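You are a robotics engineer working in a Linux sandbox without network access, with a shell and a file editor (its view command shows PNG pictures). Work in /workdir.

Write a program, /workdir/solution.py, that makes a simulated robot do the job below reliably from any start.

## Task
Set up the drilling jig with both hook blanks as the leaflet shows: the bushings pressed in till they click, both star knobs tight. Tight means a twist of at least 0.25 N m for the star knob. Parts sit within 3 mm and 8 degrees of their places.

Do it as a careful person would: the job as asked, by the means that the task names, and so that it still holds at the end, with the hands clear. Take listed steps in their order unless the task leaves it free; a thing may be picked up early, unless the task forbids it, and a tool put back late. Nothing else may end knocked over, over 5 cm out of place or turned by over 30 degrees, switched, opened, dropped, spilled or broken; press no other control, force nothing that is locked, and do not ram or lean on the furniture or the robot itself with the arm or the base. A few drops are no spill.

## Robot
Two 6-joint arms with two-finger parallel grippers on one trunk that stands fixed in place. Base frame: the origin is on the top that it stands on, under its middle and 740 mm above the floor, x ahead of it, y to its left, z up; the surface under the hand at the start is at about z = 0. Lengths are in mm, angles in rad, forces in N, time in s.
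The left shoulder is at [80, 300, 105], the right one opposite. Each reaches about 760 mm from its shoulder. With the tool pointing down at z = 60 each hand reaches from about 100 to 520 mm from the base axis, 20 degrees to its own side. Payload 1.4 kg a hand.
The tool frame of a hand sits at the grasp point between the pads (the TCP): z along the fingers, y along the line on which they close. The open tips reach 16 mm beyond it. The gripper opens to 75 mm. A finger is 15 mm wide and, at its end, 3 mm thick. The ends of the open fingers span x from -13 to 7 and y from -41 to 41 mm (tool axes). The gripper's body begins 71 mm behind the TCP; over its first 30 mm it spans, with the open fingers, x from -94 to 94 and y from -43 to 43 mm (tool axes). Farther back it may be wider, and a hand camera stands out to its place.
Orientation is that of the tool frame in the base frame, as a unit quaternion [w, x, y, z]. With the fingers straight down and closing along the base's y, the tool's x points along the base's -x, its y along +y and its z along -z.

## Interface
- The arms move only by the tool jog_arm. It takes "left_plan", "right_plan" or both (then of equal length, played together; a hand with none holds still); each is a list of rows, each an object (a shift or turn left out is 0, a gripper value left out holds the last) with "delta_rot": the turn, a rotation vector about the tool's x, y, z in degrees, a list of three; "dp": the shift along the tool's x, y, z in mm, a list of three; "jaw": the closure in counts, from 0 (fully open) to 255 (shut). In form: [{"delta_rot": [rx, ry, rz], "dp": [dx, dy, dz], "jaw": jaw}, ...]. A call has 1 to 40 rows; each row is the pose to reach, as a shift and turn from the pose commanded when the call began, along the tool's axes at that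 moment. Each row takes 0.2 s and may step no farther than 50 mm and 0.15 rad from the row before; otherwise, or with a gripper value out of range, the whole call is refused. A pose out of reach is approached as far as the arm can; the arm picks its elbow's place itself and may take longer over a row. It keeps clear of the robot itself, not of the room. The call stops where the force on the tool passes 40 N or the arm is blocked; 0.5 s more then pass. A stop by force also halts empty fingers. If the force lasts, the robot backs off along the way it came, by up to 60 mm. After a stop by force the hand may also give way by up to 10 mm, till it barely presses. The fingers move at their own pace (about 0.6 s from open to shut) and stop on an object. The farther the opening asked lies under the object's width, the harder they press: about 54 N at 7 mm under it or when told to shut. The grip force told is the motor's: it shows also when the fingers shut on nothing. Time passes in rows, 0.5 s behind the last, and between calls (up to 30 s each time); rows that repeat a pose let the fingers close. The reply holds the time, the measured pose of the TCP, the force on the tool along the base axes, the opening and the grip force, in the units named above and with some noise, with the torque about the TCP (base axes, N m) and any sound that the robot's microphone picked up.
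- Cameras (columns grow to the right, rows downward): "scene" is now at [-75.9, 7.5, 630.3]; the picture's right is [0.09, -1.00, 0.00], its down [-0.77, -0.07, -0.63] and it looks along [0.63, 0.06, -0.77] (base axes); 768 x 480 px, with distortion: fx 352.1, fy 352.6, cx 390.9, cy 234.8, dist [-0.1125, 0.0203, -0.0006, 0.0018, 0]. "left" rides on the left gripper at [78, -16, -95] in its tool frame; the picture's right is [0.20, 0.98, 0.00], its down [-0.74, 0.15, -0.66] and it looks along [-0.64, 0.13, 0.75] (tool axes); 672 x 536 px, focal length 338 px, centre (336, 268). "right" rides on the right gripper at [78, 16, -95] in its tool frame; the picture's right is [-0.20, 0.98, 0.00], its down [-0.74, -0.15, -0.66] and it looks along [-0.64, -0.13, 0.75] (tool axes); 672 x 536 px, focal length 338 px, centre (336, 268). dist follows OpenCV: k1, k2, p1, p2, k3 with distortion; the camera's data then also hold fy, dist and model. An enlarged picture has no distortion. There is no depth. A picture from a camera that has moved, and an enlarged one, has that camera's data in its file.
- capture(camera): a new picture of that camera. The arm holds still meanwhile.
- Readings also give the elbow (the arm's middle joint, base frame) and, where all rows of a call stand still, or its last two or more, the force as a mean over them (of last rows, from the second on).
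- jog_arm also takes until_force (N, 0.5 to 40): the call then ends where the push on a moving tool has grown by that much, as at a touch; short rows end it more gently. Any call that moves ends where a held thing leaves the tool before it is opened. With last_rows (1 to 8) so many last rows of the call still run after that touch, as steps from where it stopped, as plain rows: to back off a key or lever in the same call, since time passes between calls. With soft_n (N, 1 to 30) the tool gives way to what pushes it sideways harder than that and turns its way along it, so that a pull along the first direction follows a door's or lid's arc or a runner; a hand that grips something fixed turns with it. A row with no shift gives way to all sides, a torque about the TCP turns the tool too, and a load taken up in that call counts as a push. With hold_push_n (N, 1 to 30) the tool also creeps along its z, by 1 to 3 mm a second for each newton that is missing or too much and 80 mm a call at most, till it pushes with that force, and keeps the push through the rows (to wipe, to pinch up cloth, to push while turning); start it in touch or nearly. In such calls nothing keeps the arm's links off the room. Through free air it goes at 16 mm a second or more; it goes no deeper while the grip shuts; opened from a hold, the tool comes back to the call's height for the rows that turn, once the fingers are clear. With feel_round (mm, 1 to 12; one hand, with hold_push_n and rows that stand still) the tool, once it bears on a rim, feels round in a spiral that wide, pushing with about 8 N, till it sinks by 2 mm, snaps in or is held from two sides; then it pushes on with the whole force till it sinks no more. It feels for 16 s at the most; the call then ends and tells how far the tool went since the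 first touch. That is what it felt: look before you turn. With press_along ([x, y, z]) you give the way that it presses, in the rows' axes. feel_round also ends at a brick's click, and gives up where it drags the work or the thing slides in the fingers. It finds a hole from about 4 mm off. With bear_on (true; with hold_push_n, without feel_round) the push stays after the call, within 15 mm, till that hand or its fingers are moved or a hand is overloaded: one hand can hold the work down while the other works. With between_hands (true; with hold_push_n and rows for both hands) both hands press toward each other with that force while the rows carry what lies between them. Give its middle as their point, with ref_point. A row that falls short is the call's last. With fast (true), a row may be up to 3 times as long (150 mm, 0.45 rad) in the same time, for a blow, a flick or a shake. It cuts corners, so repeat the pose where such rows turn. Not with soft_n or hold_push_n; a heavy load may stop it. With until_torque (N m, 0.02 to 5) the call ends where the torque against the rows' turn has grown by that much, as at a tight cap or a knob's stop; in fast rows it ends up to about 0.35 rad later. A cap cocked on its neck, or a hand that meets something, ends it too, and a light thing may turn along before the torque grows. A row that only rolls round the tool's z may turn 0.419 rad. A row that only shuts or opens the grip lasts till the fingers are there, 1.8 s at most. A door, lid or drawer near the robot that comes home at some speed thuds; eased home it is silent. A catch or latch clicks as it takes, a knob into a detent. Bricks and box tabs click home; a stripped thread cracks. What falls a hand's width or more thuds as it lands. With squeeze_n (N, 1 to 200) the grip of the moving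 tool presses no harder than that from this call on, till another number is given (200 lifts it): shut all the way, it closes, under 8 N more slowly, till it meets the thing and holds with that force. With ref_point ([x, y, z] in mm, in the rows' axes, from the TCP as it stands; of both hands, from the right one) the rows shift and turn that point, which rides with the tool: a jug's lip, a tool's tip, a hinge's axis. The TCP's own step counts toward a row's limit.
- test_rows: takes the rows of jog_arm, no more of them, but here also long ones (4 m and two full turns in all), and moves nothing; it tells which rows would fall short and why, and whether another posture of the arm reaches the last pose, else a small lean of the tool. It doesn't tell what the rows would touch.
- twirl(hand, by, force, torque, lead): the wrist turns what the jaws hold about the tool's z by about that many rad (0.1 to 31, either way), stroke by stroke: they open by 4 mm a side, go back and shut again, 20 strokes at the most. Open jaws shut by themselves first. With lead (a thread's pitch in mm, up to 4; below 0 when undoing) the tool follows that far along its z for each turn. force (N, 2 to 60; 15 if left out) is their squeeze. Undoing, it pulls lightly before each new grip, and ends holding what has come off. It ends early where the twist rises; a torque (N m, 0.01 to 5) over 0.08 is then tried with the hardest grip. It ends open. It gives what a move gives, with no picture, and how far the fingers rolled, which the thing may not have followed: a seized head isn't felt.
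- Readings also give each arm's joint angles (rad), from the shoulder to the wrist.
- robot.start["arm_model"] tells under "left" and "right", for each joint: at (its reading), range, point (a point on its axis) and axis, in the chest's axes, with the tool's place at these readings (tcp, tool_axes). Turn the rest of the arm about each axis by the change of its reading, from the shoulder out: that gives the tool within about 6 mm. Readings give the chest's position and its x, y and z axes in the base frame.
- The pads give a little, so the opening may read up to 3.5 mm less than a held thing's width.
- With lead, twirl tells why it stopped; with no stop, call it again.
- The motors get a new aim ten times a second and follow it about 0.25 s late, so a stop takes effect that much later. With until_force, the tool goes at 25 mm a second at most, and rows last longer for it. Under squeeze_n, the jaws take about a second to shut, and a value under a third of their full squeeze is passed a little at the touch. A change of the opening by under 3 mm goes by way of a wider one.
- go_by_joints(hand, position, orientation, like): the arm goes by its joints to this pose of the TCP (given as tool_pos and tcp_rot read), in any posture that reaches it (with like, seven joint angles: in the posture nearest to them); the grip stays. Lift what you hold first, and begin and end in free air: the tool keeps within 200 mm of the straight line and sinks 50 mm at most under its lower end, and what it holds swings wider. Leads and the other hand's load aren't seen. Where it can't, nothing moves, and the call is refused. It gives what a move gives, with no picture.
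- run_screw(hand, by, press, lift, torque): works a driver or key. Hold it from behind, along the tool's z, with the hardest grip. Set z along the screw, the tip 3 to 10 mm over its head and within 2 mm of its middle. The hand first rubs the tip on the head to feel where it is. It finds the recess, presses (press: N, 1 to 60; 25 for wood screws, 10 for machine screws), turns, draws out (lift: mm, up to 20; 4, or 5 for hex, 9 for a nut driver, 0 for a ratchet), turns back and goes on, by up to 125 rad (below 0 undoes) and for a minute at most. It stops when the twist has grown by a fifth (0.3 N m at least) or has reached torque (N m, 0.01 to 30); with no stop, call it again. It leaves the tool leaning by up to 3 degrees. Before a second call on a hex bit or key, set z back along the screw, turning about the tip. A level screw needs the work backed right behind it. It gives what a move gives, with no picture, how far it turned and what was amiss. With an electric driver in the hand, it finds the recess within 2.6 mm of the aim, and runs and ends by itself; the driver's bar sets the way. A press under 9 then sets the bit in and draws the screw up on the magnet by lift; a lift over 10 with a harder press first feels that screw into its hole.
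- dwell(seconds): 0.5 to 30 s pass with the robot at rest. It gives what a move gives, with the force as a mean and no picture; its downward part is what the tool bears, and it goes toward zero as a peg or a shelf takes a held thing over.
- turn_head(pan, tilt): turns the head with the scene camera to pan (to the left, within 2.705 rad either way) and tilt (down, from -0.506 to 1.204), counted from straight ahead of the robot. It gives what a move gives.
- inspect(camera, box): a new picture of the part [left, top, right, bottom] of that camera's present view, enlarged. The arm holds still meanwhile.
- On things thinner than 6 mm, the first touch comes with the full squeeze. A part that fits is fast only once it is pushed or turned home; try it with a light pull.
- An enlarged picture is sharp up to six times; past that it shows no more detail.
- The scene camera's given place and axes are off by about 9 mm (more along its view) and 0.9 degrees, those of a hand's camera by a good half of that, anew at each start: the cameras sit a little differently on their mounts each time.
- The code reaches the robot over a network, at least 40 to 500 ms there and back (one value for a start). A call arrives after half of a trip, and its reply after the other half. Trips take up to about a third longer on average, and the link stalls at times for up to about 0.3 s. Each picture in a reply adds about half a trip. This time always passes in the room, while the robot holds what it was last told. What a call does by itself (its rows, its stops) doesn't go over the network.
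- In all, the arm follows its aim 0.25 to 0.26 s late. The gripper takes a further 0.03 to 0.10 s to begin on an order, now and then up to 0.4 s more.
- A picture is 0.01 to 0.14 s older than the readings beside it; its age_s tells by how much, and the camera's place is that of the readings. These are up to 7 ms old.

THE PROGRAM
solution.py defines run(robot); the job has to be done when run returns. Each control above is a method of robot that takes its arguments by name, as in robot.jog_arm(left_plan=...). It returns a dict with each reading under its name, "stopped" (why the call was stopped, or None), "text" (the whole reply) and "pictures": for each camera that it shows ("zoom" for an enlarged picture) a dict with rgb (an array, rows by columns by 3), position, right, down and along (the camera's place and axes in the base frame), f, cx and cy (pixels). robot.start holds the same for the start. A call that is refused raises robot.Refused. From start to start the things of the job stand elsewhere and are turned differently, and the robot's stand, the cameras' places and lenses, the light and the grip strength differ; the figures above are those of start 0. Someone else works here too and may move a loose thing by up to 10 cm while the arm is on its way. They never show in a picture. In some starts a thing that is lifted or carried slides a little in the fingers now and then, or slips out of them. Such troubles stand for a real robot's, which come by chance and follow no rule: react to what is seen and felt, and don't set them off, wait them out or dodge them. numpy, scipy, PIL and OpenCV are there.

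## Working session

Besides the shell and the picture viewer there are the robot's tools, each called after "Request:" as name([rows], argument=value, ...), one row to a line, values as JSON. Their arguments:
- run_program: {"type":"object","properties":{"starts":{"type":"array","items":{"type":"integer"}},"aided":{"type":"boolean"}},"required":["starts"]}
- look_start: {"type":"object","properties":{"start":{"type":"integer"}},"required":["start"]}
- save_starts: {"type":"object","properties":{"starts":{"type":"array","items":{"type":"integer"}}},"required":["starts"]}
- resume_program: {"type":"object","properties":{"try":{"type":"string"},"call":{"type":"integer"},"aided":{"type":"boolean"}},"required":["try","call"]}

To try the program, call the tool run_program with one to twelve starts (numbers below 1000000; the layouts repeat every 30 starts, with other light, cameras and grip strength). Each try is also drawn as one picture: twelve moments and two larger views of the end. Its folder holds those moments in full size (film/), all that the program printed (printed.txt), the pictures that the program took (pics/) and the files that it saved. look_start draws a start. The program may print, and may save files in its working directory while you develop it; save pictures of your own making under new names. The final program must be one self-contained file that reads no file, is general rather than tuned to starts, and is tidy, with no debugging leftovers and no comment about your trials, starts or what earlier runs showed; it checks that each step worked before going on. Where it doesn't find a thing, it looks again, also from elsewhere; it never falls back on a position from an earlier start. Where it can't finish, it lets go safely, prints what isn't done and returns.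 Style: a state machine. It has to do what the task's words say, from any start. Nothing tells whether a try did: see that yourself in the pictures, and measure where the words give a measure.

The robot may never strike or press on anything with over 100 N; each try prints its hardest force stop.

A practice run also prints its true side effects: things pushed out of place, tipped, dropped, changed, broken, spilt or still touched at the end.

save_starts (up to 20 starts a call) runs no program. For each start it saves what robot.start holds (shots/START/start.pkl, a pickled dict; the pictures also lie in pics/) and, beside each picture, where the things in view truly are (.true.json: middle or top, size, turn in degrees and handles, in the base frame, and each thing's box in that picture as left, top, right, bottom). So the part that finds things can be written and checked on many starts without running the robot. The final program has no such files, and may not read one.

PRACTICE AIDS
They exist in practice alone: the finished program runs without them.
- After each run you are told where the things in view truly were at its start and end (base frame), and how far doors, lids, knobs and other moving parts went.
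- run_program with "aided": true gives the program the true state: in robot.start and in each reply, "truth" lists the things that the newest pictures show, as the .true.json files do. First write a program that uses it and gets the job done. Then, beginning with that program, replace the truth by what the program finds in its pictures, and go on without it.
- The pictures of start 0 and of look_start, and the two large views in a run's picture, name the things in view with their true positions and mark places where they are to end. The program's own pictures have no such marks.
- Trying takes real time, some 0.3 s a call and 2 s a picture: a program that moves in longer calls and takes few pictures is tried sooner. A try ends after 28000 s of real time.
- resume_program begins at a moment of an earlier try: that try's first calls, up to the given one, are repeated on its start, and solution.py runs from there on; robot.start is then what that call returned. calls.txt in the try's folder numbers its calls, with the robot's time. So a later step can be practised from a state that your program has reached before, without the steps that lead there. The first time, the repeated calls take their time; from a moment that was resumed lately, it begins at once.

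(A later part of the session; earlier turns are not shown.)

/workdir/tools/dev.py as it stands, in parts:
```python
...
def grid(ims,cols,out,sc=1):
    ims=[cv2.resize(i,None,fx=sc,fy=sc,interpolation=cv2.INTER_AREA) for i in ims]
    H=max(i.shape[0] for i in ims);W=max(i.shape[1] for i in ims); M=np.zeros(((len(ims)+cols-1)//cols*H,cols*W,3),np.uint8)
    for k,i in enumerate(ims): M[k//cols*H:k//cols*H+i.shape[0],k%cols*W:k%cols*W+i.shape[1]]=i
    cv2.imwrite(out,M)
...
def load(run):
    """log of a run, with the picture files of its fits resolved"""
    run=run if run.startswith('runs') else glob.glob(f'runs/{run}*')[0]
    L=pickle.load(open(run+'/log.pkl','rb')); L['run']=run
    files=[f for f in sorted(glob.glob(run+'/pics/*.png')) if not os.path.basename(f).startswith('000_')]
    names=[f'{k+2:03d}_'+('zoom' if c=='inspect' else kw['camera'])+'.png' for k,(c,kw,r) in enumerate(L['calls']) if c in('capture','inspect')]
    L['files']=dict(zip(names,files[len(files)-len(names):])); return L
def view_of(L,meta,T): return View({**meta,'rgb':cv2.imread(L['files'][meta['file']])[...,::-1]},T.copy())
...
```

```bash
cd /workdir; cat src/f_arm.py src/g_plan.py src/h_find.py src/i_sight.py
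```

```text
# ---------------------------------------------------------------------------
# The arms: their kinematics, the errors of their readings, and their moves
# ---------------------------------------------------------------------------

LOWER = np.array([-2.583, -1.536, 0.5, -1.536, 0.035, -2.059])
UPPER = np.array([3.019, 2.059, 3.054, 1.536, 3.107, 2.059])
PARKED = np.array([0, -0.35, 1.9, 0.45, 90 * DEG, 0])
UPPER_ARM, FOREARM, FOREARM_RISE, KNUCKLE = 264.0, 245.0, 60.0, 74.0
WRIST_TO_TOOL = shift(-44, 0, -166.3) @ turn(Y, 180 * DEG)
FOREARM_POINTS = lattice((100, -40, -10), (285, 40, 95), 60)
KNUCKLE_POINTS = lattice((-40, -40, -105), (40, 40, 0), 55)
ROW_SHIFT, ROW_TURN = 44.0, 0.132

# Margins (sideways, below) for the fingertips, the fingers and all that is bulkier.
TIGHT = ((2, 0.8), (4, 2.5), (8, 5))
EASY = ((6, 0.8), (10, 5), (20, 14))
WIDE = ((14, 14), (14, 14), (20, 16))


def links(side, q):
    """The frames of the upper arm, forearm, knuckle and tool, from the arm's pedestal."""
    q = np.moveaxis(q, -1, 0)
    shoulder = turn(Z, -side * q[0]) @ shift(20) @ turn(Y, q[1])
    elbow = shoulder @ shift(z=UPPER_ARM) @ turn(Y, q[2] - 90 * DEG)
    knuckle = elbow @ shift(FOREARM, 0, FOREARM_RISE) @ turn(Y, q[3] - 90 * DEG)
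    wrist = knuckle @ shift(z=-KNUCKLE) @ turn(X, side * (q[4] - 90 * DEG)) @ turn(Z, side * q[5])
    return shoulder, elbow, knuckle, wrist @ WRIST_TO_TOOL


def joints_for(side, tool):
    """The inverse of links; a pose that is too far gives an elbow beyond its limit."""
    wrist = tool @ inv(WRIST_TO_TOOL)
    x, y, z = np.moveaxis(wrist[..., :3, 3], -1, 0)
    swing = np.arctan2(y, x)
    M = turn(Z, -swing) @ wrist
    pitch, spin = np.arctan2(M[..., 0, 2], M[..., 2, 2]), np.arctan2(M[..., 1, 0], M[..., 1, 1])
    roll = -np.arcsin(np.clip(M[..., 1, 2], -1, 1))
    out, up = np.hypot(x, y) - 20 + KNUCKLE * np.sin(pitch), z + KNUCKLE * np.cos(pitch)
    fore = math.hypot(FOREARM, FOREARM_RISE)
    bend = np.arccos(np.clip((out ** 2 + up ** 2 - UPPER_ARM ** 2 - fore ** 2) / (2 * UPPER_ARM * fore), -1, 1))
    lift = np.arctan2(out, up) - np.arctan2(fore * np.sin(bend), UPPER_ARM + fore * np.cos(bend))
    elbow = bend + math.atan2(FOREARM_RISE, FOREARM)
    return np.stack([-side * swing, lift, elbow, pitch + math.pi - lift - elbow, 90 * DEG + side * roll, side * spin], -1)


def slack(q):
    """How far the tightest joint is from its limit."""
    return np.minimum(q - LOWER, UPPER - q).min(-1)


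class Link:
    """Calls the robot and keeps its latest readings."""

    def __init__(self, robot):
        self.robot, self.readings = robot, dict(robot.start)

    def call(self, control, **arguments):
        try:
            reply = getattr(self.robot, control)(**arguments)
        except self.robot.Refused as refusal:
            raise Trouble(f'{control} was refused: {refusal}') from refusal
        self.readings.update(reply)
        return reply

    def capture(self, camera):
        return self.call('capture', camera=camera)['pictures'][camera]

    def enlarge(self, camera, box):
        return self.call('inspect', camera=camera, box=[int(edge) for edge in box])['pictures']['zoom']


class Kinematics:
    """Where an arm's tool truly is, learnt from what its camera sees.

    The errors are a shift and a tilt of the pedestal and an offset of each joint.
    """

    DOUBT = np.r_[15, 15, 12, np.array([1.2, 1.2, 1.2, 0.5, 0.5, 2.8, 2.8, 2.8]) * DEG]
    SCATTER = np.repeat([0.7, 0.2 * DEG], 3)

    def __init__(self, side, site):
        self.side, self.site = side, site
        self.errors, self.covariance = np.zeros(11), np.diag(self.DOUBT ** 2)
        self.sightings = []

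    def frames(self, q, errors=None):
        errors = self.errors if errors is None else errors
        return [self._pedestal(errors) @ T for T in links(self.side, q + errors[5:])]

    def joints(self, tool):
        return joints_for(self.side, inv(self._pedestal(self.errors)) @ tool) - self.errors[5:]

    def doubt(self, q):
        """The standard error of the tool's pose, in mm and degrees."""
        rates = self._rates(q[None], self.frames(q[None])[-1])[1][0]
        return np.sqrt(np.diag(rates @ self.covariance @ rates.T) + 2 * self.SCATTER ** 2) / np.repeat([1, DEG], 3)

    def learn(self, q, tool, information):
        weight = information @ inv(np.eye(6) + np.diag(self.SCATTER ** 2) @ information)
        self.sightings = [s for s in self.sightings if np.abs(s[0] - q).max() > 0.08] + [(q, tool, weight)]
        joints, tools, weights = map(np.array, zip(*self.sightings))
        for attempt in range(5):
            misses, rates = self._rates(joints, tools)
            outlying = np.einsum('ni,nij,nj->n', misses, weights, misses) / 20 if attempt > 1 else np.zeros(len(joints))
            trusted = weights / (1 + outlying)[:, None, None]
            self.covariance = inv(np.einsum('nia,nij,njb->ab', rates, trusted, rates) + np.diag(self.DOUBT ** -2))
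            slope = np.einsum('nia,nij,nj->a', rates, trusted, misses) + self.errors / self.DOUBT ** 2
            self.errors = self.errors - self.covariance @ slope

    def _pedestal(self, errors):
        return self.site @ pose(errors[:3], rot_matrix((*errors[3:5], 0)))

    def _rates(self, joints, tools):
        def misses(errors):
            T = self.frames(joints, errors)[-1]
            return np.hstack([T[:, :3, 3] - tools[:, :3, 3], rot_vector(T @ inv(tools))])

        now = misses(self.errors)
        return now, np.stack([(misses(self.errors + 1e-5 * step) - now) / 1e-5 for step in np.eye(11)], -1)


class Arm:
    def __init__(self, link, name, side):
        self.link, self.name, self.side = link, name, side
        self.stand = shift(60, 300 * side, 105)
        self.model = Kinematics(side, self.stand)
        right, along = np.array([0.2028 * side, 0.9792, 0]), np.array([-0.643, 0.1332 * side, 0.7542])
        axes = Rotation.from_matrix(np.stack([right, np.cross(along, right), along], 1)).as_matrix()
        self.mount = pose((78, -16 * side, -95), axes)
        self.trim = np.eye(4)       # what the latest picture adds to the model, near where it was taken
        self.held, self.hold = None, None

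    # State

    @property
    def reading(self):
        rotation = Rotation.from_quat(np.roll(self.link.readings[f'{self.name}_tcp_rot'], -1)).as_matrix()
        return inv(self.stand) @ pose(self.link.readings[f'{self.name}_tool_pos'], rotation)

    @property
    def joints(self):
        return joints_for(self.side, self.reading)

    @property
    def tool(self):
        return self.model.frames(self.joints)[-1] @ self.trim

    @property
    def width(self):
        return self.link.readings[f'{self.name}_gripper_width']

    def solve(self, tool):
        return self.model.joints(tool @ inv(self.trim))

    def sighted(self, tool, information):
        self.model.learn(self.joints, tool, information)
        self.trim = inv(self.model.frames(self.joints)[-1]) @ tool

    def hand_bodies(self):
        fingers = {f'finger {s}': (FINGERS[s, s == self.side], self.tool @ shift(y=s * self.width / 2)) for s in BOTH}
        return {**fingers, 'finger root': (PALM, self.tool)}

    def limb_bodies(self):
        return {f'{self.name} limb {k}': body for k, body in enumerate(zip(LIMBS, self.model.frames(self.joints)))}

    def room(self, terrain, q, opening, margins, load=None):
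        """By how much the arm clears the terrain in each of these postures."""
        _, elbow, knuckle, tool = self.model.frames(q)
        tool = tool @ self.trim
        groups = [*zip([tool] * 3, hand_points(self.side, opening), margins),
                  (elbow, FOREARM_POINTS, margins[2]), (knuckle, KNUCKLE_POINTS, margins[2])]
        if load is not None:
            groups.append((tool, load, margins[0]))
        return np.min([terrain.room(apply(T, points), *margin) for T, points, margin in groups], 0)

    # Moves

    def jog(self, postures, jaw=None, may_touch=False, **guards):
        """Run through the postures, one row each. Tells whether the call was stopped."""
        while len(postures):
            steps = inv(self.reading) @ links(self.side, np.asarray(postures[:40]))[-1]
            count = np.argmax(np.r_[gap(steps, np.eye(4))[1] > 2.9, True])
            rows = [{'dp': T[:3, 3].tolist(), 'delta_rot': (rot_vector(T) / DEG).tolist()} for T in steps[:count]]
            if jaw is not None:
                rows[0]['jaw'] = round(255 * (1 - jaw / FULL_OPENING))
            reply = self.link.call('jog_arm', **{f'{self.name}_plan': rows}, **guards)
            if self.held:
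                self.held.pose = self.tool @ self.hold
            if 'out of reach' in reply['text']:
                raise Trouble(f'the {self.name} arm fell short')
            if reply['stopped']:
                if not may_touch:
                    raise Trouble(f'the {self.name} arm was stopped: {reply["stopped"]}')
                return True
            postures = postures[count:]
        return False

    def glide(self, *goals, pace=30.0, **options):
        """Move the tool in straight lines, by at most so many mm a row."""
        tools = [self.tool]
        for goal in goals:
            distance, angle = gap(tools[-1], goal)
            tools.extend(between(tools[-1], goal, max(1, math.ceil(max(distance / pace, angle / 0.1)))))
        postures = self.solve(np.array(tools[1:]))
        if slack(postures).min() < 0.012:
            raise Trouble(f'the {self.name} arm cannot reach there')
        return self.jog(postures, **options)

    def settle(self, goal, within=0.4):
        """Make up for what friction has kept the arm short of its goal."""
        distance, angle = gap(self.tool, goal)
        if distance > within or angle > within * DEG:
            self.glide(goal)

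    def feel(self, force, radius):
        """Press straight down, feeling round for the way in."""
        self.jog([self.joints] * 2, may_touch=True, hold_push_n=force, feel_round=radius, press_along=(-self.tool[2, :3]).tolist())

    def set_jaw(self, opening, **options):
        self.jog([self.joints], jaw=opening, **options)

    def above(self, tool, rise):
        """Reachable postures that much higher than the pose, the least changed first."""
        inward = (self.model.site[:3, 3] - tool[:3, 3]) * (1, 1, 0)
        inward /= norm(inward)
        changes = sorted(((lean, pull) for lean in (0, 8, 16, 24, 34, 46, -12, -24) for pull in (0, 30, 80, -40)),
                         key=lambda change: abs(change[0]) / 10 + abs(change[1]) / 20)
        q = self.solve(np.array([about(tool[:3, 3], np.cross(UP, inward) * lean * DEG, inward * pull + UP * rise) @ tool
                                 for lean, pull in changes]))
        return q[slack(q) > 0.06]

    def travel(self, goal, terrain, jaw=None):
        """Go to a posture, over whatever lies on the way."""
        opening = max(self.width, jaw or 0)
        load = apply(self.hold, self.held.kind.bulk) if self.held else None

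        def room(a, b, margins):
            return self.room(terrain, np.linspace(a, b, 2 + int(np.abs(a - b).max() / 0.015)), opening, margins, load)

        def ways_up(q):
            tool, ways = self.model.frames(q)[-1] @ self.trim, [q]
            floor = min(room(q, q, TIGHT)[0], 0) - 0.5
            for height in (110, 135, 165, 200, 250, 300):
                if height > tool[2, 3] + 10:
                    ways += [via for via in self.above(tool, height - tool[2, 3])[:6] if room(q, via, TIGHT).min() > floor][:2]
            return ways

        start = self.joints
        ends = ways_up(goal)
        routes = [(start, up, down, goal) for up in ways_up(start) for down in ends]
        for route in sorted(routes, key=lambda way: np.sum(np.abs(np.diff(way, axis=0)).max(1) ** 0.9)):
            if room(route[1], route[2], WIDE).min() > 0:
                return self.follow(route[1:], jaw=jaw)
        raise Trouble(f'the {self.name} arm finds no clear way')

    def follow(self, route, **options):
        """Move the joints evenly from each posture of the route to the next."""
        postures = [self.joints]
        for q in route:
            tools = links(self.side, np.linspace(postures[-1], q, 21))[-1]
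            distance, angle = gap(tools[:-1], tools[1:])
            count = math.ceil(20 * max(distance.max() / ROW_SHIFT, angle.max() / ROW_TURN) - 0.01)
            postures.extend(np.linspace(postures[-1], q, count + 1)[1:])
        if np.abs(route[-1] - postures[0]).max() > 0.3:
            self.trim = np.eye(4)
        self.jog(postures[1:] or postures, **options)


# ---------------------------------------------------------------------------
# Planning: which arm takes a part by which grip, and where it is put down on
# the way if no single grip brings it to its seat
# ---------------------------------------------------------------------------

@dataclass
class Transfer:
    arm: Arm
    grip: Grip
    pick: np.ndarray    # poses of the tool
    put: np.ndarray
    final: bool
    cost: float


class Planner:
    RELAY_COST = 12.0

    def __init__(self, world, arms, part, seat):
        self.arms, self.part, self.kind = arms, part, part.kind
        self.terrain = world.terrain(without=part)
        self.tools = np.array([grip.tool for grip in self.kind.grips])
        self.costs = np.array([grip.cost for grip in self.kind.grips])
        self.openings = np.array([grip.opening for grip in self.kind.grips])
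        fit = np.array([grip.pinch.seats and -grip.tool[2, 2] > math.cos(31 * DEG) for grip in self.kind.grips])
        costs, self.puts = self.holds(shift(z=seat.let_go) @ world.seat_pose(seat), seat.entry + 6 - seat.let_go)
        self.onward = np.where(fit, costs, math.inf)
        self.final = np.isfinite(self.onward)
        self.has_relays = False

    def holds(self, T, rise=None):
        """For each arm and grip: what it costs to hold the part at T and a little higher, and the tool's pose."""
        rise = rise or self.kind.clearance(T)
        tools = (T @ self.kind.twins)[:, None] @ self.tools
        steep, askew = -tools[..., 2, 2], np.abs(tools[..., 2, 1])
        upright = np.where((steep > 0.6) & (askew < 0.55), self.costs + 9 * (1 - steep) + 12 * askew ** 2, math.inf)
        costs = np.array([upright] * len(self.arms))
        for arm, cost in zip(self.arms, costs):
            for opening in np.unique(self.openings):
                live = np.isfinite(cost) & (self.openings == opening)
                cost[live] += self.strain(arm, tools[live], rise, opening)
        twin, grips = costs.argmin(1), np.arange(len(self.tools))
        return costs.min(1), tools[twin, grips]

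    def strain(self, arm, tools, rise, opening):
        q = arm.solve(tools)
        free = np.minimum(slack(q), slack(arm.solve(shift(z=rise) @ tools)))
        cost = np.where(free > 0.07, 3 * np.maximum(1 - free / 0.3, 0) ** 2 + 0.05 * np.abs(q[:, 5]), math.inf)
        for margins, penalty in ((TIGHT, math.inf), (EASY, 2.0)):
            live = np.isfinite(cost)
            cost[live] += np.where(arm.room(self.terrain, q[live], opening, margins) < 0, penalty, 0)
        return cost

    def resting_places(self):
        """Poses on free, level ground in which the part would stay."""
        upright = self.part.pose[2, 2] > 0.3
        for x, y in lattice((-220, -330), (80, 330), 55):
            for number, rest in enumerate(self.kind.rests[:1] if upright else self.kind.rests):
                for yaw in [0] if self.kind.round and number == 0 else range(0, 360, 30):
                    T = shift(x, y) @ turn(Z, yaw * DEG) @ rest
                    under = apply(T, self.kind.bulk * 1.2)
                    ground = self.terrain.height(under).min()
                    if ground < BOARD_TOP + 1 and self.terrain.height(under, 14).max() < ground + 1:
                        yield shift(z=ground - self.kind.lowest(T)) @ T

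    def add_relays(self):
        """Work back from the seat, through the resting places, to the cost of going on with each grip."""
        self.has_relays = True
        holds = [self.holds(T) for T in self.resting_places()]
        if not holds:
            return
        picks, tools = map(np.array, zip(*holds))
        # A part that is let go a little askew still falls into its resting pose.
        index = np.arange(len(self.tools)).reshape(-1, len(LEANS))
        near = np.array([np.roll(index, steps, 1).ravel() for steps in (0, 1, -1, 2, -2)])
        options = picks[:, :, near] + np.array([0, 2, 2, 4, 4])[:, None]
        puts, leaned = options.min(2), near[options.argmin(2), np.arange(len(self.tools))]
        for _ in range(3):
            totals = puts + (picks + self.onward).min((1, 2))[:, None, None] + self.RELAY_COST
            for arm, grip in np.argwhere(totals.min(0) < self.onward):
                place = totals[:, arm, grip].argmin()
                self.onward[arm, grip], self.final[arm, grip] = totals[place, arm, grip], False
                self.puts[arm, grip] = tools[place, arm, leaned[place, arm, grip]]

    def transfer(self, earlier=None):
        """The best next transfer, keeping to an earlier choice where that costs little more."""
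        while True:
            costs, picks = self.holds(self.part.pose)
            costs = costs + self.onward
            if earlier:
                same = np.array([arm is earlier.arm for arm in self.arms])[:, None]
                costs = costs + np.where(same, np.minimum(2 * gap(picks, earlier.pick)[1], 1), 2)
            if costs.min() < self.RELAY_COST + 2 or self.has_relays:
                break
            self.add_relays()
        best = np.unravel_index(costs.argmin(), costs.shape)
        if not np.isfinite(costs[best]):
            raise Trouble(f'no grip takes the {self.kind.name} any further')
        return Transfer(self.arms[best[0]], self.kind.grips[best[1]], picks[best], self.puts[best],
                        bool(self.final[best]), costs[best])


# ---------------------------------------------------------------------------
# Finding things whose place is not yet known
# ---------------------------------------------------------------------------

def find_board(view):
    """The rough pose of the board, from its green top."""
    redness = cv2.blur(tones(view.rgb)[..., 1], (3, 3))
    green = cv2.morphologyEx((redness < np.median(redness) - 0.11).astype(np.uint8), cv2.MORPH_OPEN, np.ones((3, 3)))
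    outlines = cv2.findContours(green, cv2.RETR_EXTERNAL, cv2.CHAIN_APPROX_SIMPLE)[0]
    if not outlines:
        raise Trouble('the build board is not in view')
    points = view.on_plane(max(outlines, key=cv2.contourArea)[:, 0], BOARD_TOP)
    middle, _, angle = cv2.minAreaRect(points[:, :2].astype(np.float32))
    return shift(*middle) @ turn(Z, ((angle + 45) % 90 - 45) * DEG)


# ---------------------------------------------------------------------------
# Looking
# ---------------------------------------------------------------------------

SCENE_SIZE = (768, 480)


class Sight:
    """Takes pictures and keeps the world and the arms' models true to them."""

    def __init__(self, link, world, arms):
        self.link, self.world, self.arms = link, world, arms
        self.scene_pose = None

    def locate_board(self):
        """Fix the scene camera and the robot in the frame of the board. The arms must be parked."""
        self.link.call('turn_head', pan=0.0, tilt=0.86)
        picture = self.link.enlarge('scene', (0, 0, *SCENE_SIZE))
        axes = Rotation.from_matrix(np.stack([picture['right'], picture['down'], picture['along']], 1))
        given = pose(picture['position'], axes.as_matrix())
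        view = View(picture, given)
        view.pose = inv(find_board(view)) @ given
        fit = align([view], self.world.bodies(), self.world.landmarks(), (0, 0, 0), (10, 10, 10, 1, 1, 1.5), riders=['table'])
        if fit.support < 0.5:
            raise Trouble('the build board is not in view')
        self.scene_pose = view.pose = inv(fit.move) @ view.pose
        facing = turn(Z, heading(self.scene_pose @ inv(given)))
        robot = pose((self.scene_pose[:3, 3] - apply(facing, given[:3, 3])) * (1, 1, 0)) @ facing
        self.world.add('post', POST, robot)
        for arm in self.arms:
            arm.model.site = robot @ arm.stand
            self.world.add(f'{arm.name} pedestal', PEDESTAL, arm.model.site)
        return view

    def locate_fingers(self, arm):
        """Find out how the camera sits on its hand."""
        view = View(self.link.capture(arm.name), arm.tool @ arm.mount)
        bodies = arm.hand_bodies()
        fit = align([view], bodies, ['finger 1', 'finger -1'], view.pose[:3, 3], (5, 5, 5, 0.3, 0.3, 0.3), riders=bodies)
        if fit.support < 0.5:
            raise Trouble(f'the {arm.name} camera does not show its fingers')
        arm.mount = inv(fit.move @ arm.tool) @ view.pose

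    def bodies(self, arm):
        if arm.held:
            arm.held.pose = arm.tool @ arm.hold
        return {**self.world.bodies(), **arm.hand_bodies()}

    def look(self, arm):
        """A picture from the hand, with the hand located by the board and the jig in it."""
        view = View(self.link.capture(arm.name), arm.tool @ arm.mount)
        doubt = np.minimum(arm.model.doubt(arm.joints), (12, 12, 10, 3.5, 3.5, 3.5))
        fit = align([view], self.bodies(arm), self.world.landmarks(), arm.tool[:3, 3], doubt,
                    riders=self.world.bodies(without=arm.held))
        if fit.support > 0.6 and fit.count > 80:
            arm.sighted(inv(fit.move) @ arm.tool, fit.information)
            view.pose = arm.tool @ arm.mount
        return view

    def closer(self, camera, view, point, radius):
        """An enlarged picture of what lies within the radius of a point."""
        middle, depth = view.project(point)
        size = np.array([view.width, view.height])
        half = size / 2 * np.clip(2 * radius * view.f / depth / view.height, 1 / 6, 1)
        middle = np.clip(middle, half, size - half)
        return View(self.link.enlarge(camera, (*(middle - half), *(middle + half))), view.pose)

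    def refit(self, arm, views, thing, sigma, axes=np.eye(3)):
        """Move a thing to where the pictures show it; tells the share of its outline that they confirm."""
        fit = align(views, self.bodies(arm), [thing.name], thing.pose[:3, 3], sigma, axes)
        if fit.support > 0.5:
            thing.pose = fit.move @ thing.pose
            if thing is arm.held:
                arm.hold = inv(arm.tool) @ thing.pose
        return fit.support
```

```bash
cd /workdir; cat src/j_job.py dev/aided.py dev/log.py dev/x_knob.py tools/dev.py tools/build.py tools/resume.py tools/fits.py
```

```text
# ---------------------------------------------------------------------------
# The job
# ---------------------------------------------------------------------------

State = enum.Enum('State', 'ORIENT SURVEY CHOOSE APPROACH GRASP CARRY SET_DOWN INSERT CHECK RECOVER FINISH END')


def withdrawn(tool, rise):
    """The tool raised between its own pads, so that they slide past what they flank."""
    way = UP - tool[:3, 1] * tool[2, 1]
    return pose(way * rise / way[2]) @ tool


class Job:
    def __init__(self, robot):
        self.link, self.world = Link(robot), World()
        self.arms = [Arm(self.link, 'left', 1), Arm(self.link, 'right', -1)]
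        self.sight = Sight(self.link, self.world, self.arms)
        self.seat = self.part = self.planner = self.transfer = None

    def run(self, state=State.ORIENT):
        while state is not State.END:
            try:
                state = getattr(self, state.name.lower())()
            except Trouble as trouble:
                print(f'{state.name}: {trouble}')
                state = State.RECOVER

    @property
    def arm(self):
        return self.transfer.arm

    def park(self, arm):
        if np.abs(arm.joints - PARKED).max() > 0.1:
            arm.travel(PARKED, self.world.terrain(), jaw=FULL_OPENING)

    # States

    def orient(self):
        """Find the board and the leaflet, and learn the errors of each arm."""
        for arm in self.arms:
            arm.follow([PARKED], jaw=FULL_OPENING)
        self.sight.locate_board()
        self.find_leaflet()
        for arm in self.arms:
            outward = (self.world.things['base'].pose[:3, 3] - arm.model.site[:3, 3]) * (1, 1, 0)
            place = arm.model.site[:3, 3] * (1, 1, 0) + 240 * outward / norm(outward) + 150 * UP
            for spin in (40, -40):
                tool = pose(place) @ turn(Z, math.atan2(outward[1], outward[0]) + spin * arm.side * DEG) @ turn(Y, 180 * DEG)
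                arm.travel(arm.above(tool, 0)[0], self.world.terrain())
                if not arm.model.sightings:
                    self.sight.locate_fingers(arm)
                self.sight.look(arm)
            if not arm.model.sightings:
                raise Trouble(f'the {arm.name} camera does not show the board')
            self.park(arm)
        return State.SURVEY

    def survey(self):
        for arm in self.arms:
            self.park(arm)
        self.find_parts()
        return State.CHOOSE

    def choose(self):
        """Take the next seat of the leaflet, and the loose part that lies best for it."""
        self.seat = next((seat for seat in self.world.seats if not seat.done), None)
        if not self.seat:
            return State.FINISH
        self.part = max(self.world.loose(self.seat.kind), key=lambda part: part.pose[1, 3])
        self.planner = Planner(self.world, self.arms, self.part, self.seat)
        self.transfer = self.planner.transfer()
        return State.APPROACH

    def approach(self):
        """Hover over the part and locate it closely; the best grip may then be another."""
        arm, part, earlier = self.arm, self.part, self.transfer
        for other in self.arms:
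            if other is not arm:
                self.park(other)
        arm.travel(arm.above(earlier.pick, part.kind.clearance(part.pose) + 35)[0], self.world.terrain(), earlier.grip.opening)
        self.locate(arm, part)
        self.transfer = self.planner.transfer(earlier)
        distance, angle = gap(self.transfer.pick, earlier.pick)
        same = self.arm is arm and self.transfer.grip.pinch is earlier.grip.pinch and distance < 20 and angle < 25 * DEG
        return State.GRASP if same else State.APPROACH

    def grasp(self):
        arm, part, grip = self.arm, self.part, self.transfer.grip
        rise, on_part = part.kind.clearance(part.pose), inv(part.pose) @ self.transfer.pick
        arm.glide(withdrawn(self.transfer.pick, rise))
        self.locate(arm, part, again=True)
        pick = part.pose @ on_part
        arm.settle(withdrawn(pick, rise), 3)
        arm.glide(pick, pace=8, until_force=14)
        arm.settle(pick, 1.5)
        arm.set_jaw(0)
        if not -5.5 < arm.width - grip.pinch.width < 3:
            raise Trouble(f'the fingers shut to {arm.width:.1f} mm on the {part.kind.name}')
        arm.held, arm.hold = part, inv(arm.tool) @ part.pose
        arm.glide(withdrawn(arm.tool, rise), pace=12)
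        self.check_hold(self.sight.look(arm), (1.5, 1.5, 1, 2, 2.5, 2))
        return State.CARRY

    def check_hold(self, view, sigma):
        arm, part = self.arm, self.part
        views = [view] if part.kind.radius > 60 else [self.sight.closer(arm.name, view, part.pose[:3, 3], part.kind.radius + 10)]
        if self.sight.refit(arm, views, part, sigma, arm.tool[:3, :3]) < 0.3:
            raise Trouble(f'the {part.kind.name} is not in the fingers')

    def over_seat(self, height):
        """The tool's pose that holds the part so high over its seat."""
        goal = self.part.kind.nearest_twin(self.world.seat_pose(self.seat), self.transfer.put @ self.arm.hold)
        return shift(z=height) @ goal @ inv(self.arm.hold)

    def carry(self):
        arm, final = self.arm, self.transfer.final
        goal = self.over_seat(self.seat.entry + 7) if final else shift(z=15) @ self.transfer.put
        arm.travel(arm.above(goal, 10)[0], self.world.terrain(without=self.part))
        arm.glide(goal, pace=10)
        return State.INSERT if final else State.SET_DOWN

    def set_down(self):
        arm, part = self.arm, self.part
        self.check_hold(self.sight.look(arm), (1, 0.5, 1, 1, 2, 1))
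        drop = part.kind.lowest(part.pose) - self.planner.terrain.height(part.pose[:3, 3])
        arm.glide(shift(z=0.3 - drop) @ arm.tool, pace=5, may_touch=True, until_force=8)
        self.let_go()
        self.locate(arm, part)
        return State.CHOOSE

    def let_go(self):
        arm, part = self.arm, self.part
        arm.held = None
        arm.set_jaw(self.transfer.grip.opening)
        arm.glide(withdrawn(arm.tool, part.kind.clearance(part.pose)), pace=10)
        arm.follow([arm.above(arm.tool, 25)[0]])

    def aim(self):
        """Steer the part to just over the mouth of its seat."""
        arm, seat, part = self.arm, self.seat, self.part
        for attempt in range(4):
            view = self.sight.look(arm)
            self.sight.refit(arm, [view], self.world.host(seat), (0.5, 0.5, 0.3, 0.1, 0.1, 0.2))
            self.check_hold(view, (1, 0.4, 0.7, 1, 1.5, 0.7))
            goal = self.over_seat(seat.entry + 3)
            miss = apply(goal @ arm.hold, part.kind.bulk) - apply(part.pose, part.kind.bulk)
            print('   aim', np.abs(miss).max(0).round(2), miss.mean(0).round(2))
            if norm(miss[:, :2], axis=1).max() < 1.3:
                return
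            arm.glide(goal)

    def insert(self):
        arm, seat, part = self.arm, self.seat, self.part
        self.aim()
        arm.feel(25 if part.kind is BUSHING else 10, 3)
        self.check_hold(self.sight.look(arm), (1, 0.4, 1.5, 2, 2, 0.7))
        miss = apply(part.pose, part.kind.bulk) - apply(self.over_seat(0) @ arm.hold, part.kind.bulk)
        print('   in', miss.max(0).round(2), miss.min(0).round(2))
        if part.kind is KNOB:
            return self.experiment()
        if miss[:, 2].max() > seat.entry - 2.5:
            arm.glide(self.over_seat(seat.entry + 7), pace=5)
            self.tries = getattr(self, 'tries', 0) + 1
            return State.INSERT if self.tries < 6 else State.END
        self.let_go()
        return State.CHECK

    def check(self):
        arm, seat, part = self.arm, self.seat, self.part
        part.pose = goal = part.kind.nearest_twin(self.world.seat_pose(seat), part.pose)
        support = self.sight.refit(arm, [self.sight.look(arm)], part, (1.5, 1.5, 3, 1.5, 1.5, 1))
        miss = apply(part.pose, part.kind.bulk) - apply(goal, part.kind.bulk)
        print('   check', support, miss.max(0).round(2), miss.min(0).round(2))
        part.pose = pose((*part.pose[:2, 3], goal[2, 3])) @ turn(Z, heading(part.pose))
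        seat.part, seat.done = part, True
        return State.CHOOSE

    def recover(self):
        return State.END

    def finish(self):
        for arm in self.arms:
            self.park(arm)
        return State.END


def run(robot):
    Job(robot).run()
KINDS = {'red nest plate': PLATE, 'guide bar': BAR, 'hook blank': BLANK, 'drill bushing': BUSHING, 'star knob': KNOB}
def true_things(self):
    self.link.capture('scene'); T = NOW['truth']
    return np.array([o for o in T if 'board' in o['name']][0]['centre']) * [1, 1, 0], T
def find_leaflet(self):
    b, T = true_things(self)
    for o in T:
        if 'leaflet' in o['name']: self.world.add('leaflet', LEAFLET, pose((o['centre'] - b) * [1, 1, 0]) @ turn(Z, (o['yaw'] + 90) * DEG) @ shift(-95))
def find_parts(self):
    b, T = true_things(self)
    view = View(self.link.enlarge('scene', (0, 0, 768, 480)), self.sight.scene_pose)
    for y in (310, 0, -310): 
        v = self.sight.closer('scene', view, np.array([0, y, 10.]), 190); LOG.setdefault('survey', []).append((v.meta, v.pose, packed({**self.world.bodies(), **self.arms[0].limb_bodies(), **self.arms[1].limb_bodies()})))
    LOG['truth'] = T
    for o in T:
        if o['name'] in KINDS: self.world.add_part(KINDS[o['name']], pose(o['centre'] - b) @ turn(Z, o['yaw'] * DEG))
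def locate(self, arm, part, again=False):
    view = self.sight.look(arm); flat = abs(part.kind.lowest(part.pose) - self.planner.terrain.height(part.pose[:3, 3])) < 1.2
    if part.kind.radius < 60: view = self.sight.closer(arm.name, view, part.pose[:3, 3], part.kind.radius + 15)
    t = (2 if again else 10) if not flat else .1
    if self.sight.refit(arm, [view], part, (2, 2, .2 if flat else 1.5, t, t, 2)) < .5: raise Trouble('not found')
Job.find_leaflet, Job.find_parts, Job.locate = find_leaflet, find_parts, locate
Job.experiment = lambda self: State.END
# ---- development only: logging
import pickle, time, traceback
np.set_printoptions(precision=2, suppress=True, linewidth=200)
LOG = {'calls': [], 'fits': [], 'states': []}
SHAPES = {id(v): k for k, v in dict(TABLE=TABLE, BOARD=BOARD, FITTINGS=FITTINGS, BASE=BASE, LEAFLET=LEAFLET, POST=POST, PEDESTAL=PEDESTAL, PALM=PALM).items()}
SHAPES.update({id(v): f'FINGERS[{k}]' for k, v in FINGERS.items()}); SHAPES.update({id(v): f'LIMBS[{k}]' for k, v in enumerate(LIMBS)})
for _n in ('PLATE', 'BLANK', 'BAR', 'BUSHING', 'KNOB'):
    SHAPES[id(eval(_n))] = _n; SHAPES[id(eval(_n).shape)] = _n + '.shape'
    SHAPES.update({id(g): f'{_n}.grips[{k}]' for k, g in enumerate(eval(_n).grips)})
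NOW = {'job': None, 'truth': None}
VERBOSE = True
_call = Link.call
def call(self, control, **kw):
    reply = _call(self, control, **kw)
    n = len(LOG['calls']) + 1
    for name, p in reply.get('pictures', {}).items(): p['file'] = f'{n + 1:03d}_{name}.png'
    if reply.get('truth'): NOW['truth'] = reply['truth']
    LOG['calls'].append((control, kw, {k: v for k, v in reply.items() if k not in ('pictures', 'truth')}))
    if control not in ('capture', 'inspect', 'turn_head') and VERBOSE:
        h = kw.get('hand') or ('left' if 'left_plan' in kw else 'right'); arm = NOW['job'].arms[h == 'right']
        rows = kw.get(h + '_plan', [])
        extra = [l for l in reply['text'].split('\n') if not l.startswith(('time:', 'left_', 'right_', 'chest', 'head', 'left joints', 'right joints', 'truth'))]
        print(f"    #{n} t{reply['time']:.1f} {control[:5]} {h[0]} n{len(rows)}", {k: v for k, v in kw.items() if 'plan' not in k} or '', 'tool', arm.tool[:3, 3], 'F', reply[h + '_wrist_force'], 'Tz', reply[h + '_torque'][2], 'w', arm.width, reply[h + '_grasp_force'], reply['stopped'] or '', ' | '.join(extra)[:400])
    return reply
Link.call = call
_view = View.__init__
def view_init(self, picture, T):
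    _view(self, picture, T); self.meta = {k: v for k, v in picture.items() if k != 'rgb'}
View.__init__ = view_init
def packed(bodies): return {n: (SHAPES.get(id(s)), T.copy()) for n, (s, T) in bodies.items()}
_align = align
def align(views, bodies, names, pivot, sigma, axes=np.eye(3), riders=(), **kw):
    t = time.process_time(); fit = _align(views, bodies, names, pivot, sigma, axes, riders, **kw)
    LOG['fits'].append(dict(views=[(v.meta, v.pose.copy()) for v in views], bodies=packed(bodies), names=list(names), pivot=np.array(pivot, float), sigma=np.array(sigma, float), axes=axes.copy(), riders=list(riders), move=fit.move, support=fit.support, count=fit.count))
    if VERBOSE: print(f"      fit{len(LOG['fits']) - 1} {views[0].meta.get('file')} {names[0]} sup {fit.support:.2f} n{fit.count}", (apply(fit.move, pivot) - pivot) @ axes, rot_vector(fit.move) @ axes / DEG, f'{time.process_time() - t:.1f}s')
    return fit
class Packer(pickle.Pickler):
    def persistent_id(self, o):
        if isinstance(o, Link): return 'LINK'
        if isinstance(o, Planner): return 'None'
        if isinstance(o, State): return 'State.' + o.name
        return SHAPES.get(id(o)) if isinstance(o, (Shape, Kind, Grip)) else None
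    def reducer_override(self, o):
        if type(o).__name__ in ('Job', 'World', 'Arm', 'Sight', 'Kinematics', 'Thing', 'Seat', 'Transfer', 'View'): return (str, ('',)) if type(o).__name__ == 'View' else NotImplemented
        return NotImplemented
def freeze(o, seen):
    if isinstance(o, Link): return ('@', 'LINK')
    if isinstance(o, (Planner, Terrain, View)): return None
    if isinstance(o, State): return ('@', 'State.' + o.name)
    if isinstance(o, (Shape, Kind, Grip)): return ('@', SHAPES[id(o)])
    if isinstance(o, (list, tuple)): return type(o)(freeze(x, seen) for x in o)
    if isinstance(o, dict): return {k: freeze(v, seen) for k, v in o.items()}
    if hasattr(o, '__dict__'):
        if id(o) in seen: return ('@ref', seen[id(o)])
        seen[id(o)] = len(seen)
        return ('@obj', type(o).__name__, seen[id(o)], freeze(o.__dict__, seen))
    return o
def thaw(o, seen, link):
    if isinstance(o, tuple) and o and isinstance(o[0], str) and o[0].startswith('@'):
        if o[0] == '@': return link if o[1] == 'LINK' else eval(o[1])
        if o[0] == '@ref': return seen[o[1]]
        x = seen[o[2]] = object.__new__(eval(o[1])); x.__dict__.update(thaw(o[3], seen, link)); return x
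    if isinstance(o, (list, tuple)): return type(o)(thaw(x, seen, link) for x in o)
    if isinstance(o, dict): return {k: thaw(v, seen, link) for k, v in o.items()}
    return o
def logged(state):
    inner = getattr(Job, state.name.lower())
    def method(self):
        n = len(LOG['calls']); tr = self.transfer
        LOG['states'].append((n, state.name, freeze(self, {}), {k: v for k, v in self.link.readings.items() if k not in ('pictures', 'truth', 'arm_model')}))
        print(f"== [{len(LOG['states']) - 1}] call {n} t{self.link.readings['time']:.0f} {state.name}", self.seat.name if self.seat else '', f'{tr.arm.name} lean {math.degrees(math.atan2(-tr.pick[2, 0], -tr.pick[2, 2])):.0f} cost {tr.cost:.1f} final {tr.final}' if tr and state.name in ('APPROACH', 'GRASP') else '')
        return inner(self)
    setattr(Job, state.name.lower(), method)
for _s in State:
    if _s is not State.END: logged(_s)
RESUME = None
def run(robot):
    NOW['truth'] = robot.start.get('truth')
    job, state = Job(robot), State.ORIENT
    if RESUME:
        import base64, zlib
        n, name, frozen, readings = pickle.loads(zlib.decompress(base64.b64decode(RESUME)))
        link = job.link; link.readings = {**readings, **robot.start}
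        fresh = job; job = thaw(frozen, {}, link); state = State[name]
        for a, b in [(job, fresh), (job.sight, fresh.sight), (job.world, fresh.world), *zip(job.arms, fresh.arms), *zip(job.world.seats, fresh.world.seats)]:
            for k, v in b.__dict__.items(): a.__dict__.setdefault(k, v)
        if job.part and job.seat and job.part.name in job.world.things: job.planner = Planner(job.world, job.arms, job.part, job.seat)
    NOW['job'] = job
    try:
        job.run(state)
    except Exception:
        traceback.print_exc(); print(traceback.format_exc())
    finally:
        for arm in job.arms: print(arm.name, 'errors', arm.model.errors[:3], arm.model.errors[3:] / DEG, 'mount', arm.mount[:3, 3])
        LOG['world'] = packed(job.world.bodies())
        pickle.dump(LOG, open('log.pkl', 'wb'))
def true_knob(self):
    return [(o['centre'], o.get('yaw'), {k: v for k, v in o.items() if k not in ('centre', 'yaw', 'name', 'box', 'size')}) for o in NOW['truth'] if o['name'] == 'star knob' and o['centre'][2] > 60]
def stroke_for(self, arm, knob):
    terrain = self.world.terrain(without=self.part); best = []
    yaws = turn(Z, -np.arange(96) * 7.5 * DEG)
    for grip in sorted((g for g in KNOB.grips if g.cost == 0 and -g.tool[2, 2] > 0.9), key=lambda g: g.tool[2, 2]):
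        tools = knob @ yaws @ grip.tool; q = arm.solve(tools)
        ok = (slack(q) > 0.08) & (arm.room(terrain, q, 50, EASY) > 0)
        edges = np.flatnonzero(np.diff(np.r_[0, ok, 0])).reshape(-1, 2)
        for a, b in edges:
            print('lean', np.degrees(np.arctan2(-grip.tool[2, 0], -grip.tool[2, 2])).round(), (b - a - 1) * 7.5)
            if b - a > len(best) + 3: best = (yaws @ grip.tool)[a:b]
    return best
def experiment(self):
    arm, part = self.arm, self.part
    print(true_knob(self))
    axis = self.world.seat_pose(self.seat)[:3, 3]
    tools = np.array([about(axis, UP * -a) @ arm.tool for a in np.arange(1, 16) * 0.13]); q = arm.solve(tools)
    n = np.argmax(np.r_[slack(q) < 0.06, True]); print('first stroke', n * 0.13)
    if n: arm.jog(q[:n], may_touch=True, until_torque=0.4)
    self.check_hold(self.sight.look(arm), (1, 0.4, 1.5, 2, 2, 0.7)); print(true_knob(self), part.pose[:3, 3])
    self.let_go()
    v = self.sight.look(arm); print(true_knob(self))
    knob = pose((*axis[:2], part.pose[2, 3])); part.pose = knob
    stroke = stroke_for(self, arm, knob)
    arm.travel(arm.above(knob @ stroke[0], 30)[0], self.world.terrain(), 50)
    self.sight.look(arm)
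    arm.glide(knob @ stroke[0], pace=10)
    for k in range(24):
        q = arm.solve(knob @ stroke)
        arm.set_jaw(0)
        stopped = arm.jog(q[1:], may_touch=True, until_torque=0.35)
        print('torque', self.link.readings[arm.name + '_torque'])
        self.link.capture(arm.name); print(k, true_knob(self))
        if stopped: break
        knob = shift(z=-1.25 * (len(stroke) - 1) / 48) @ knob
        arm.set_jaw(50)
        arm.jog(arm.solve(knob @ stroke)[::-2], fast=True)
    for k in range(14):
        goal = about(axis, UP * -0.03) @ arm.tool
        arm.jog([arm.solve(goal)], may_touch=True)
        print('torque', self.link.readings[arm.name + '_torque'], 'yaw', heading(arm.tool) / DEG)
        if abs(self.link.readings[arm.name + '_torque'][2]) > 0.9: break
    self.link.capture(arm.name); print(k, true_knob(self))
    self.let_go()
    self.link.capture(arm.name); print(k, true_knob(self))
    return State.END
Job.experiment = experiment
import pickle, glob, json, os, sys, time
exec(''.join(open(f).read() for f in sorted(glob.glob('/workdir/src/*.py'))))
np.set_printoptions(precision=2,suppress=True,linewidth=170)
def qpose(p,q): return pose(p,Rotation.from_quat(np.roll(q,-1)).as_matrix())
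def overlay(view,bodies,names,out=None,sc=1):
    d=Drawing(view,bodies); e=Edges(d,bodies,names,2)
    im=cv2.resize(np.clip(view.rgb[...,::-1],0,255).astype(np.uint8),None,fx=sc,fy=sc,interpolation=cv2.INTER_CUBIC)
    for (u,v),o in zip(e.uv,e.outline): cv2.circle(im,(int(((u+.5)*sc-.5)*16),int(((v+.5)*sc-.5)*16)),10,(255,0,255) if o else (0,255,255),-1,cv2.LINE_AA,4)
    if out: cv2.imwrite(out,im)
    return im
def grid(ims,cols,out,sc=1):
    ims=[cv2.resize(i,None,fx=sc,fy=sc,interpolation=cv2.INTER_AREA) for i in ims]
    H=max(i.shape[0] for i in ims);W=max(i.shape[1] for i in ims); M=np.zeros(((len(ims)+cols-1)//cols*H,cols*W,3),np.uint8)
    for k,i in enumerate(ims): M[k//cols*H:k//cols*H+i.shape[0],k%cols*W:k%cols*W+i.shape[1]]=i
    cv2.imwrite(out,M)
KINDS={'red nest plate':PLATE,'guide bar':BAR,'hook blank':BLANK,'drill bushing':BUSHING,'star knob':KNOB}
def truth(s): return json.load(open(f'shots/{s%30}/pics/000_scene.true.json'))['things']
class FakeRobot:
    Refused=RuntimeError
    def __init__(s,n): s.start=pickle.load(open(f'shots/{n}/start.pkl','rb'))
def load(run):
    """log of a run, with the picture files of its fits resolved"""
    run=run if run.startswith('runs') else glob.glob(f'runs/{run}*')[0]
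    L=pickle.load(open(run+'/log.pkl','rb')); L['run']=run
    files=[f for f in sorted(glob.glob(run+'/pics/*.png')) if not os.path.basename(f).startswith('000_')]
    names=[f'{k+2:03d}_'+('zoom' if c=='inspect' else kw['camera'])+'.png' for k,(c,kw,r) in enumerate(L['calls']) if c in('capture','inspect')]
    L['files']=dict(zip(names,files[len(files)-len(names):])); return L
def view_of(L,meta,T): return View({**meta,'rgb':cv2.imread(L['files'][meta['file']])[...,::-1]},T.copy())
def unpacked(b): return {n:(eval(s),T) for n,(s,T) in b.items()}
def fit_args(L,k):
    f=L['fits'][k]; return [view_of(L,*v) for v in f['views']],unpacked(f['bodies']),f['names'],f['pivot'],f['sigma'],f['axes'],f['riders']
def fit_picture(L,k,sc=1):
    f=L['fits'][k]; views,bodies,names,*_=fit_args(L,k)
    moved={n:(s,f['move']@T if n in names or n in f['riders'] else T) for n,(s,T) in bodies.items()}
    im=overlay(views[0],moved,names,sc=sc); cv2.putText(im,f"{k} {names[0]} {f['support']:.2f}",(5,20),0,.6,(0,0,255),2); return im
import glob,sys
src=''.join(open(f).read() for f in sorted(glob.glob('/workdir/src/*.py'))).rstrip()+'\n'
extra=''.join('\n\n'+open(f).read() for f in sys.argv[1:])
open('/workdir/solution.py','w').write(src+extra)
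compile(src+extra,'solution.py','exec')
print(len(src.split('\n')),'lines')
# python tools/resume.py RUN STATE_INDEX extra files...
import glob,sys,pickle,zlib,base64,subprocess
run=glob.glob(f'runs/{sys.argv[1]}*')[0]; st=pickle.load(open(run+'/log.pkl','rb'))['states'][int(sys.argv[2])]
subprocess.run(['python','tools/build.py',*sys.argv[3:]])
open('solution.py','a').write(f"\nRESUME = {base64.b64encode(zlib.compress(pickle.dumps(st))).decode()!r}\n")
print(run,'call',st[0],st[1])
exec(open('/workdir/tools/dev.py').read())
L=load(sys.argv[1]); ks=[int(k) for k in sys.argv[4:]]
grid([fit_picture(L,k) for k in ks],int(sys.argv[2]),'/tmp/m.png',float(sys.argv[3]))
```

```bash
cd /workdir; cat > /tmp/s.py <<'E'
exec(open('/workdir/tools/dev.py').read())
ims=[]
for r in ('012_start9','012_start16','012_start14'):
    L=load(glob.glob(f'runs/{r}')[0])
    for meta,T,b in L['survey']:
        v=view_of(L,meta,T); ims.append(np.clip(v.rgb[...,::-1],0,255).astype(np.uint8)); print(v.width,v.height,v.f)
grid(ims,3,'/tmp/m.png',0.75)
print(L['truth'])
E
python /tmp/s.py; ls runs
```

```text
768 480 1022.8
768 480 1073.9
768 480 1033.9
768 480 1041.0
768 480 1082.4
768 480 1033.7
768 480 958.2
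768 480 984.3
768 480 918.8
[{'name': 'red nest plate', 'centre': [258.0, 98.0, 23.0], 'size': [224.0, 52.0, 8.0], 'yaw': 0.0, 'tilt': 0, 'foot_top_z': [19.0, 27.0]}, {'name': 'guide bar', 'centre': [258.0, -282.0, 24.0], 'size': [224.0, 28.0, 10.0], 'yaw': 0.0, 'tilt': 0, 'foot_top_z': [19.0, 29.0]}, {'name': 'hook blank', 'centre': [134.0, -41.0, 21.0], 'size': [70.0, 40.0, 19.0], 'yaw': 92.0, 'tilt': 0, 'foot_top_z': [11.0, 30.0]}, {'name': 'hook blank', 'centre': [229.0, 231.0, 21.0], 'size': [70.0, 40.0, 19.0], 'yaw': -172.0, 'tilt': 0, 'foot_top_z': [11.0, 30.0]}, {'name': 'drill bushing', 'centre': [279.0, -434.0, 20.0], 'size': [18.0, 18.0, 18.0], 'yaw': -104.0, 'tilt': 0, 'foot_top_z': [11.0, 29.0]}, {'name': 'star knob', 'centre': [121.0, -367.0, 21.0], 'size': [39.0, 39.0, 25.0], 'yaw': 59.0, 'tilt': 99, 'foot_top_z': [-4.0, 45.0]}, {'name': 'drill bushing', 'centre': [369.0, -124.0, 20.0], 'size': [18.0, 18.0, 18.0], 'yaw': 80.0, 'tilt': 0, 'foot_top_z': [11.0, 29.0]}, {'name': 'star knob', 'centre': [248.0, -385.0, 24.0], 'size': [39.0, 39.0, 25.0], 'yaw': 179.0, 'tilt': 0, 'foot_top_z': [11.0, 36.0]}, {'name': 'drilling jig leaflet', 'centre': [516.0, -139.0, 133.0], 'size': [420.0, 193.0, 265.0], 'yaw': -94.0, 'tilt': 0, 'foot_top_z': [0.0, 265.0]}, {'name': 'jig base', 'centre': [273.0, -102.0, 41.0], 'size': [240.0, 110.0, 59.0], 'yaw': -90.0, 'tilt': 0, 'foot_top_z': [11.0, 70.0]}, {'name': 'jig build board', 'centre': [258.0, -102.0, 11.0], 'size': [680.0, 260.0, 22.0], 'yaw': -90.0, 'tilt': 0, 'foot_top_z': [0.0, 22.0]}]
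001_start0
003_start0
004_start0
004_start13
004_start8
005_start12
005_start8
006_start8
007_start8
008_start8
009_start8
010_start0
010_start8
011_start0
012_start1
012_start11
012_start13
012_start14
012_start16
012_start18
012_start19
012_start2
012_start3
012_start5
012_start7
012_start9
```

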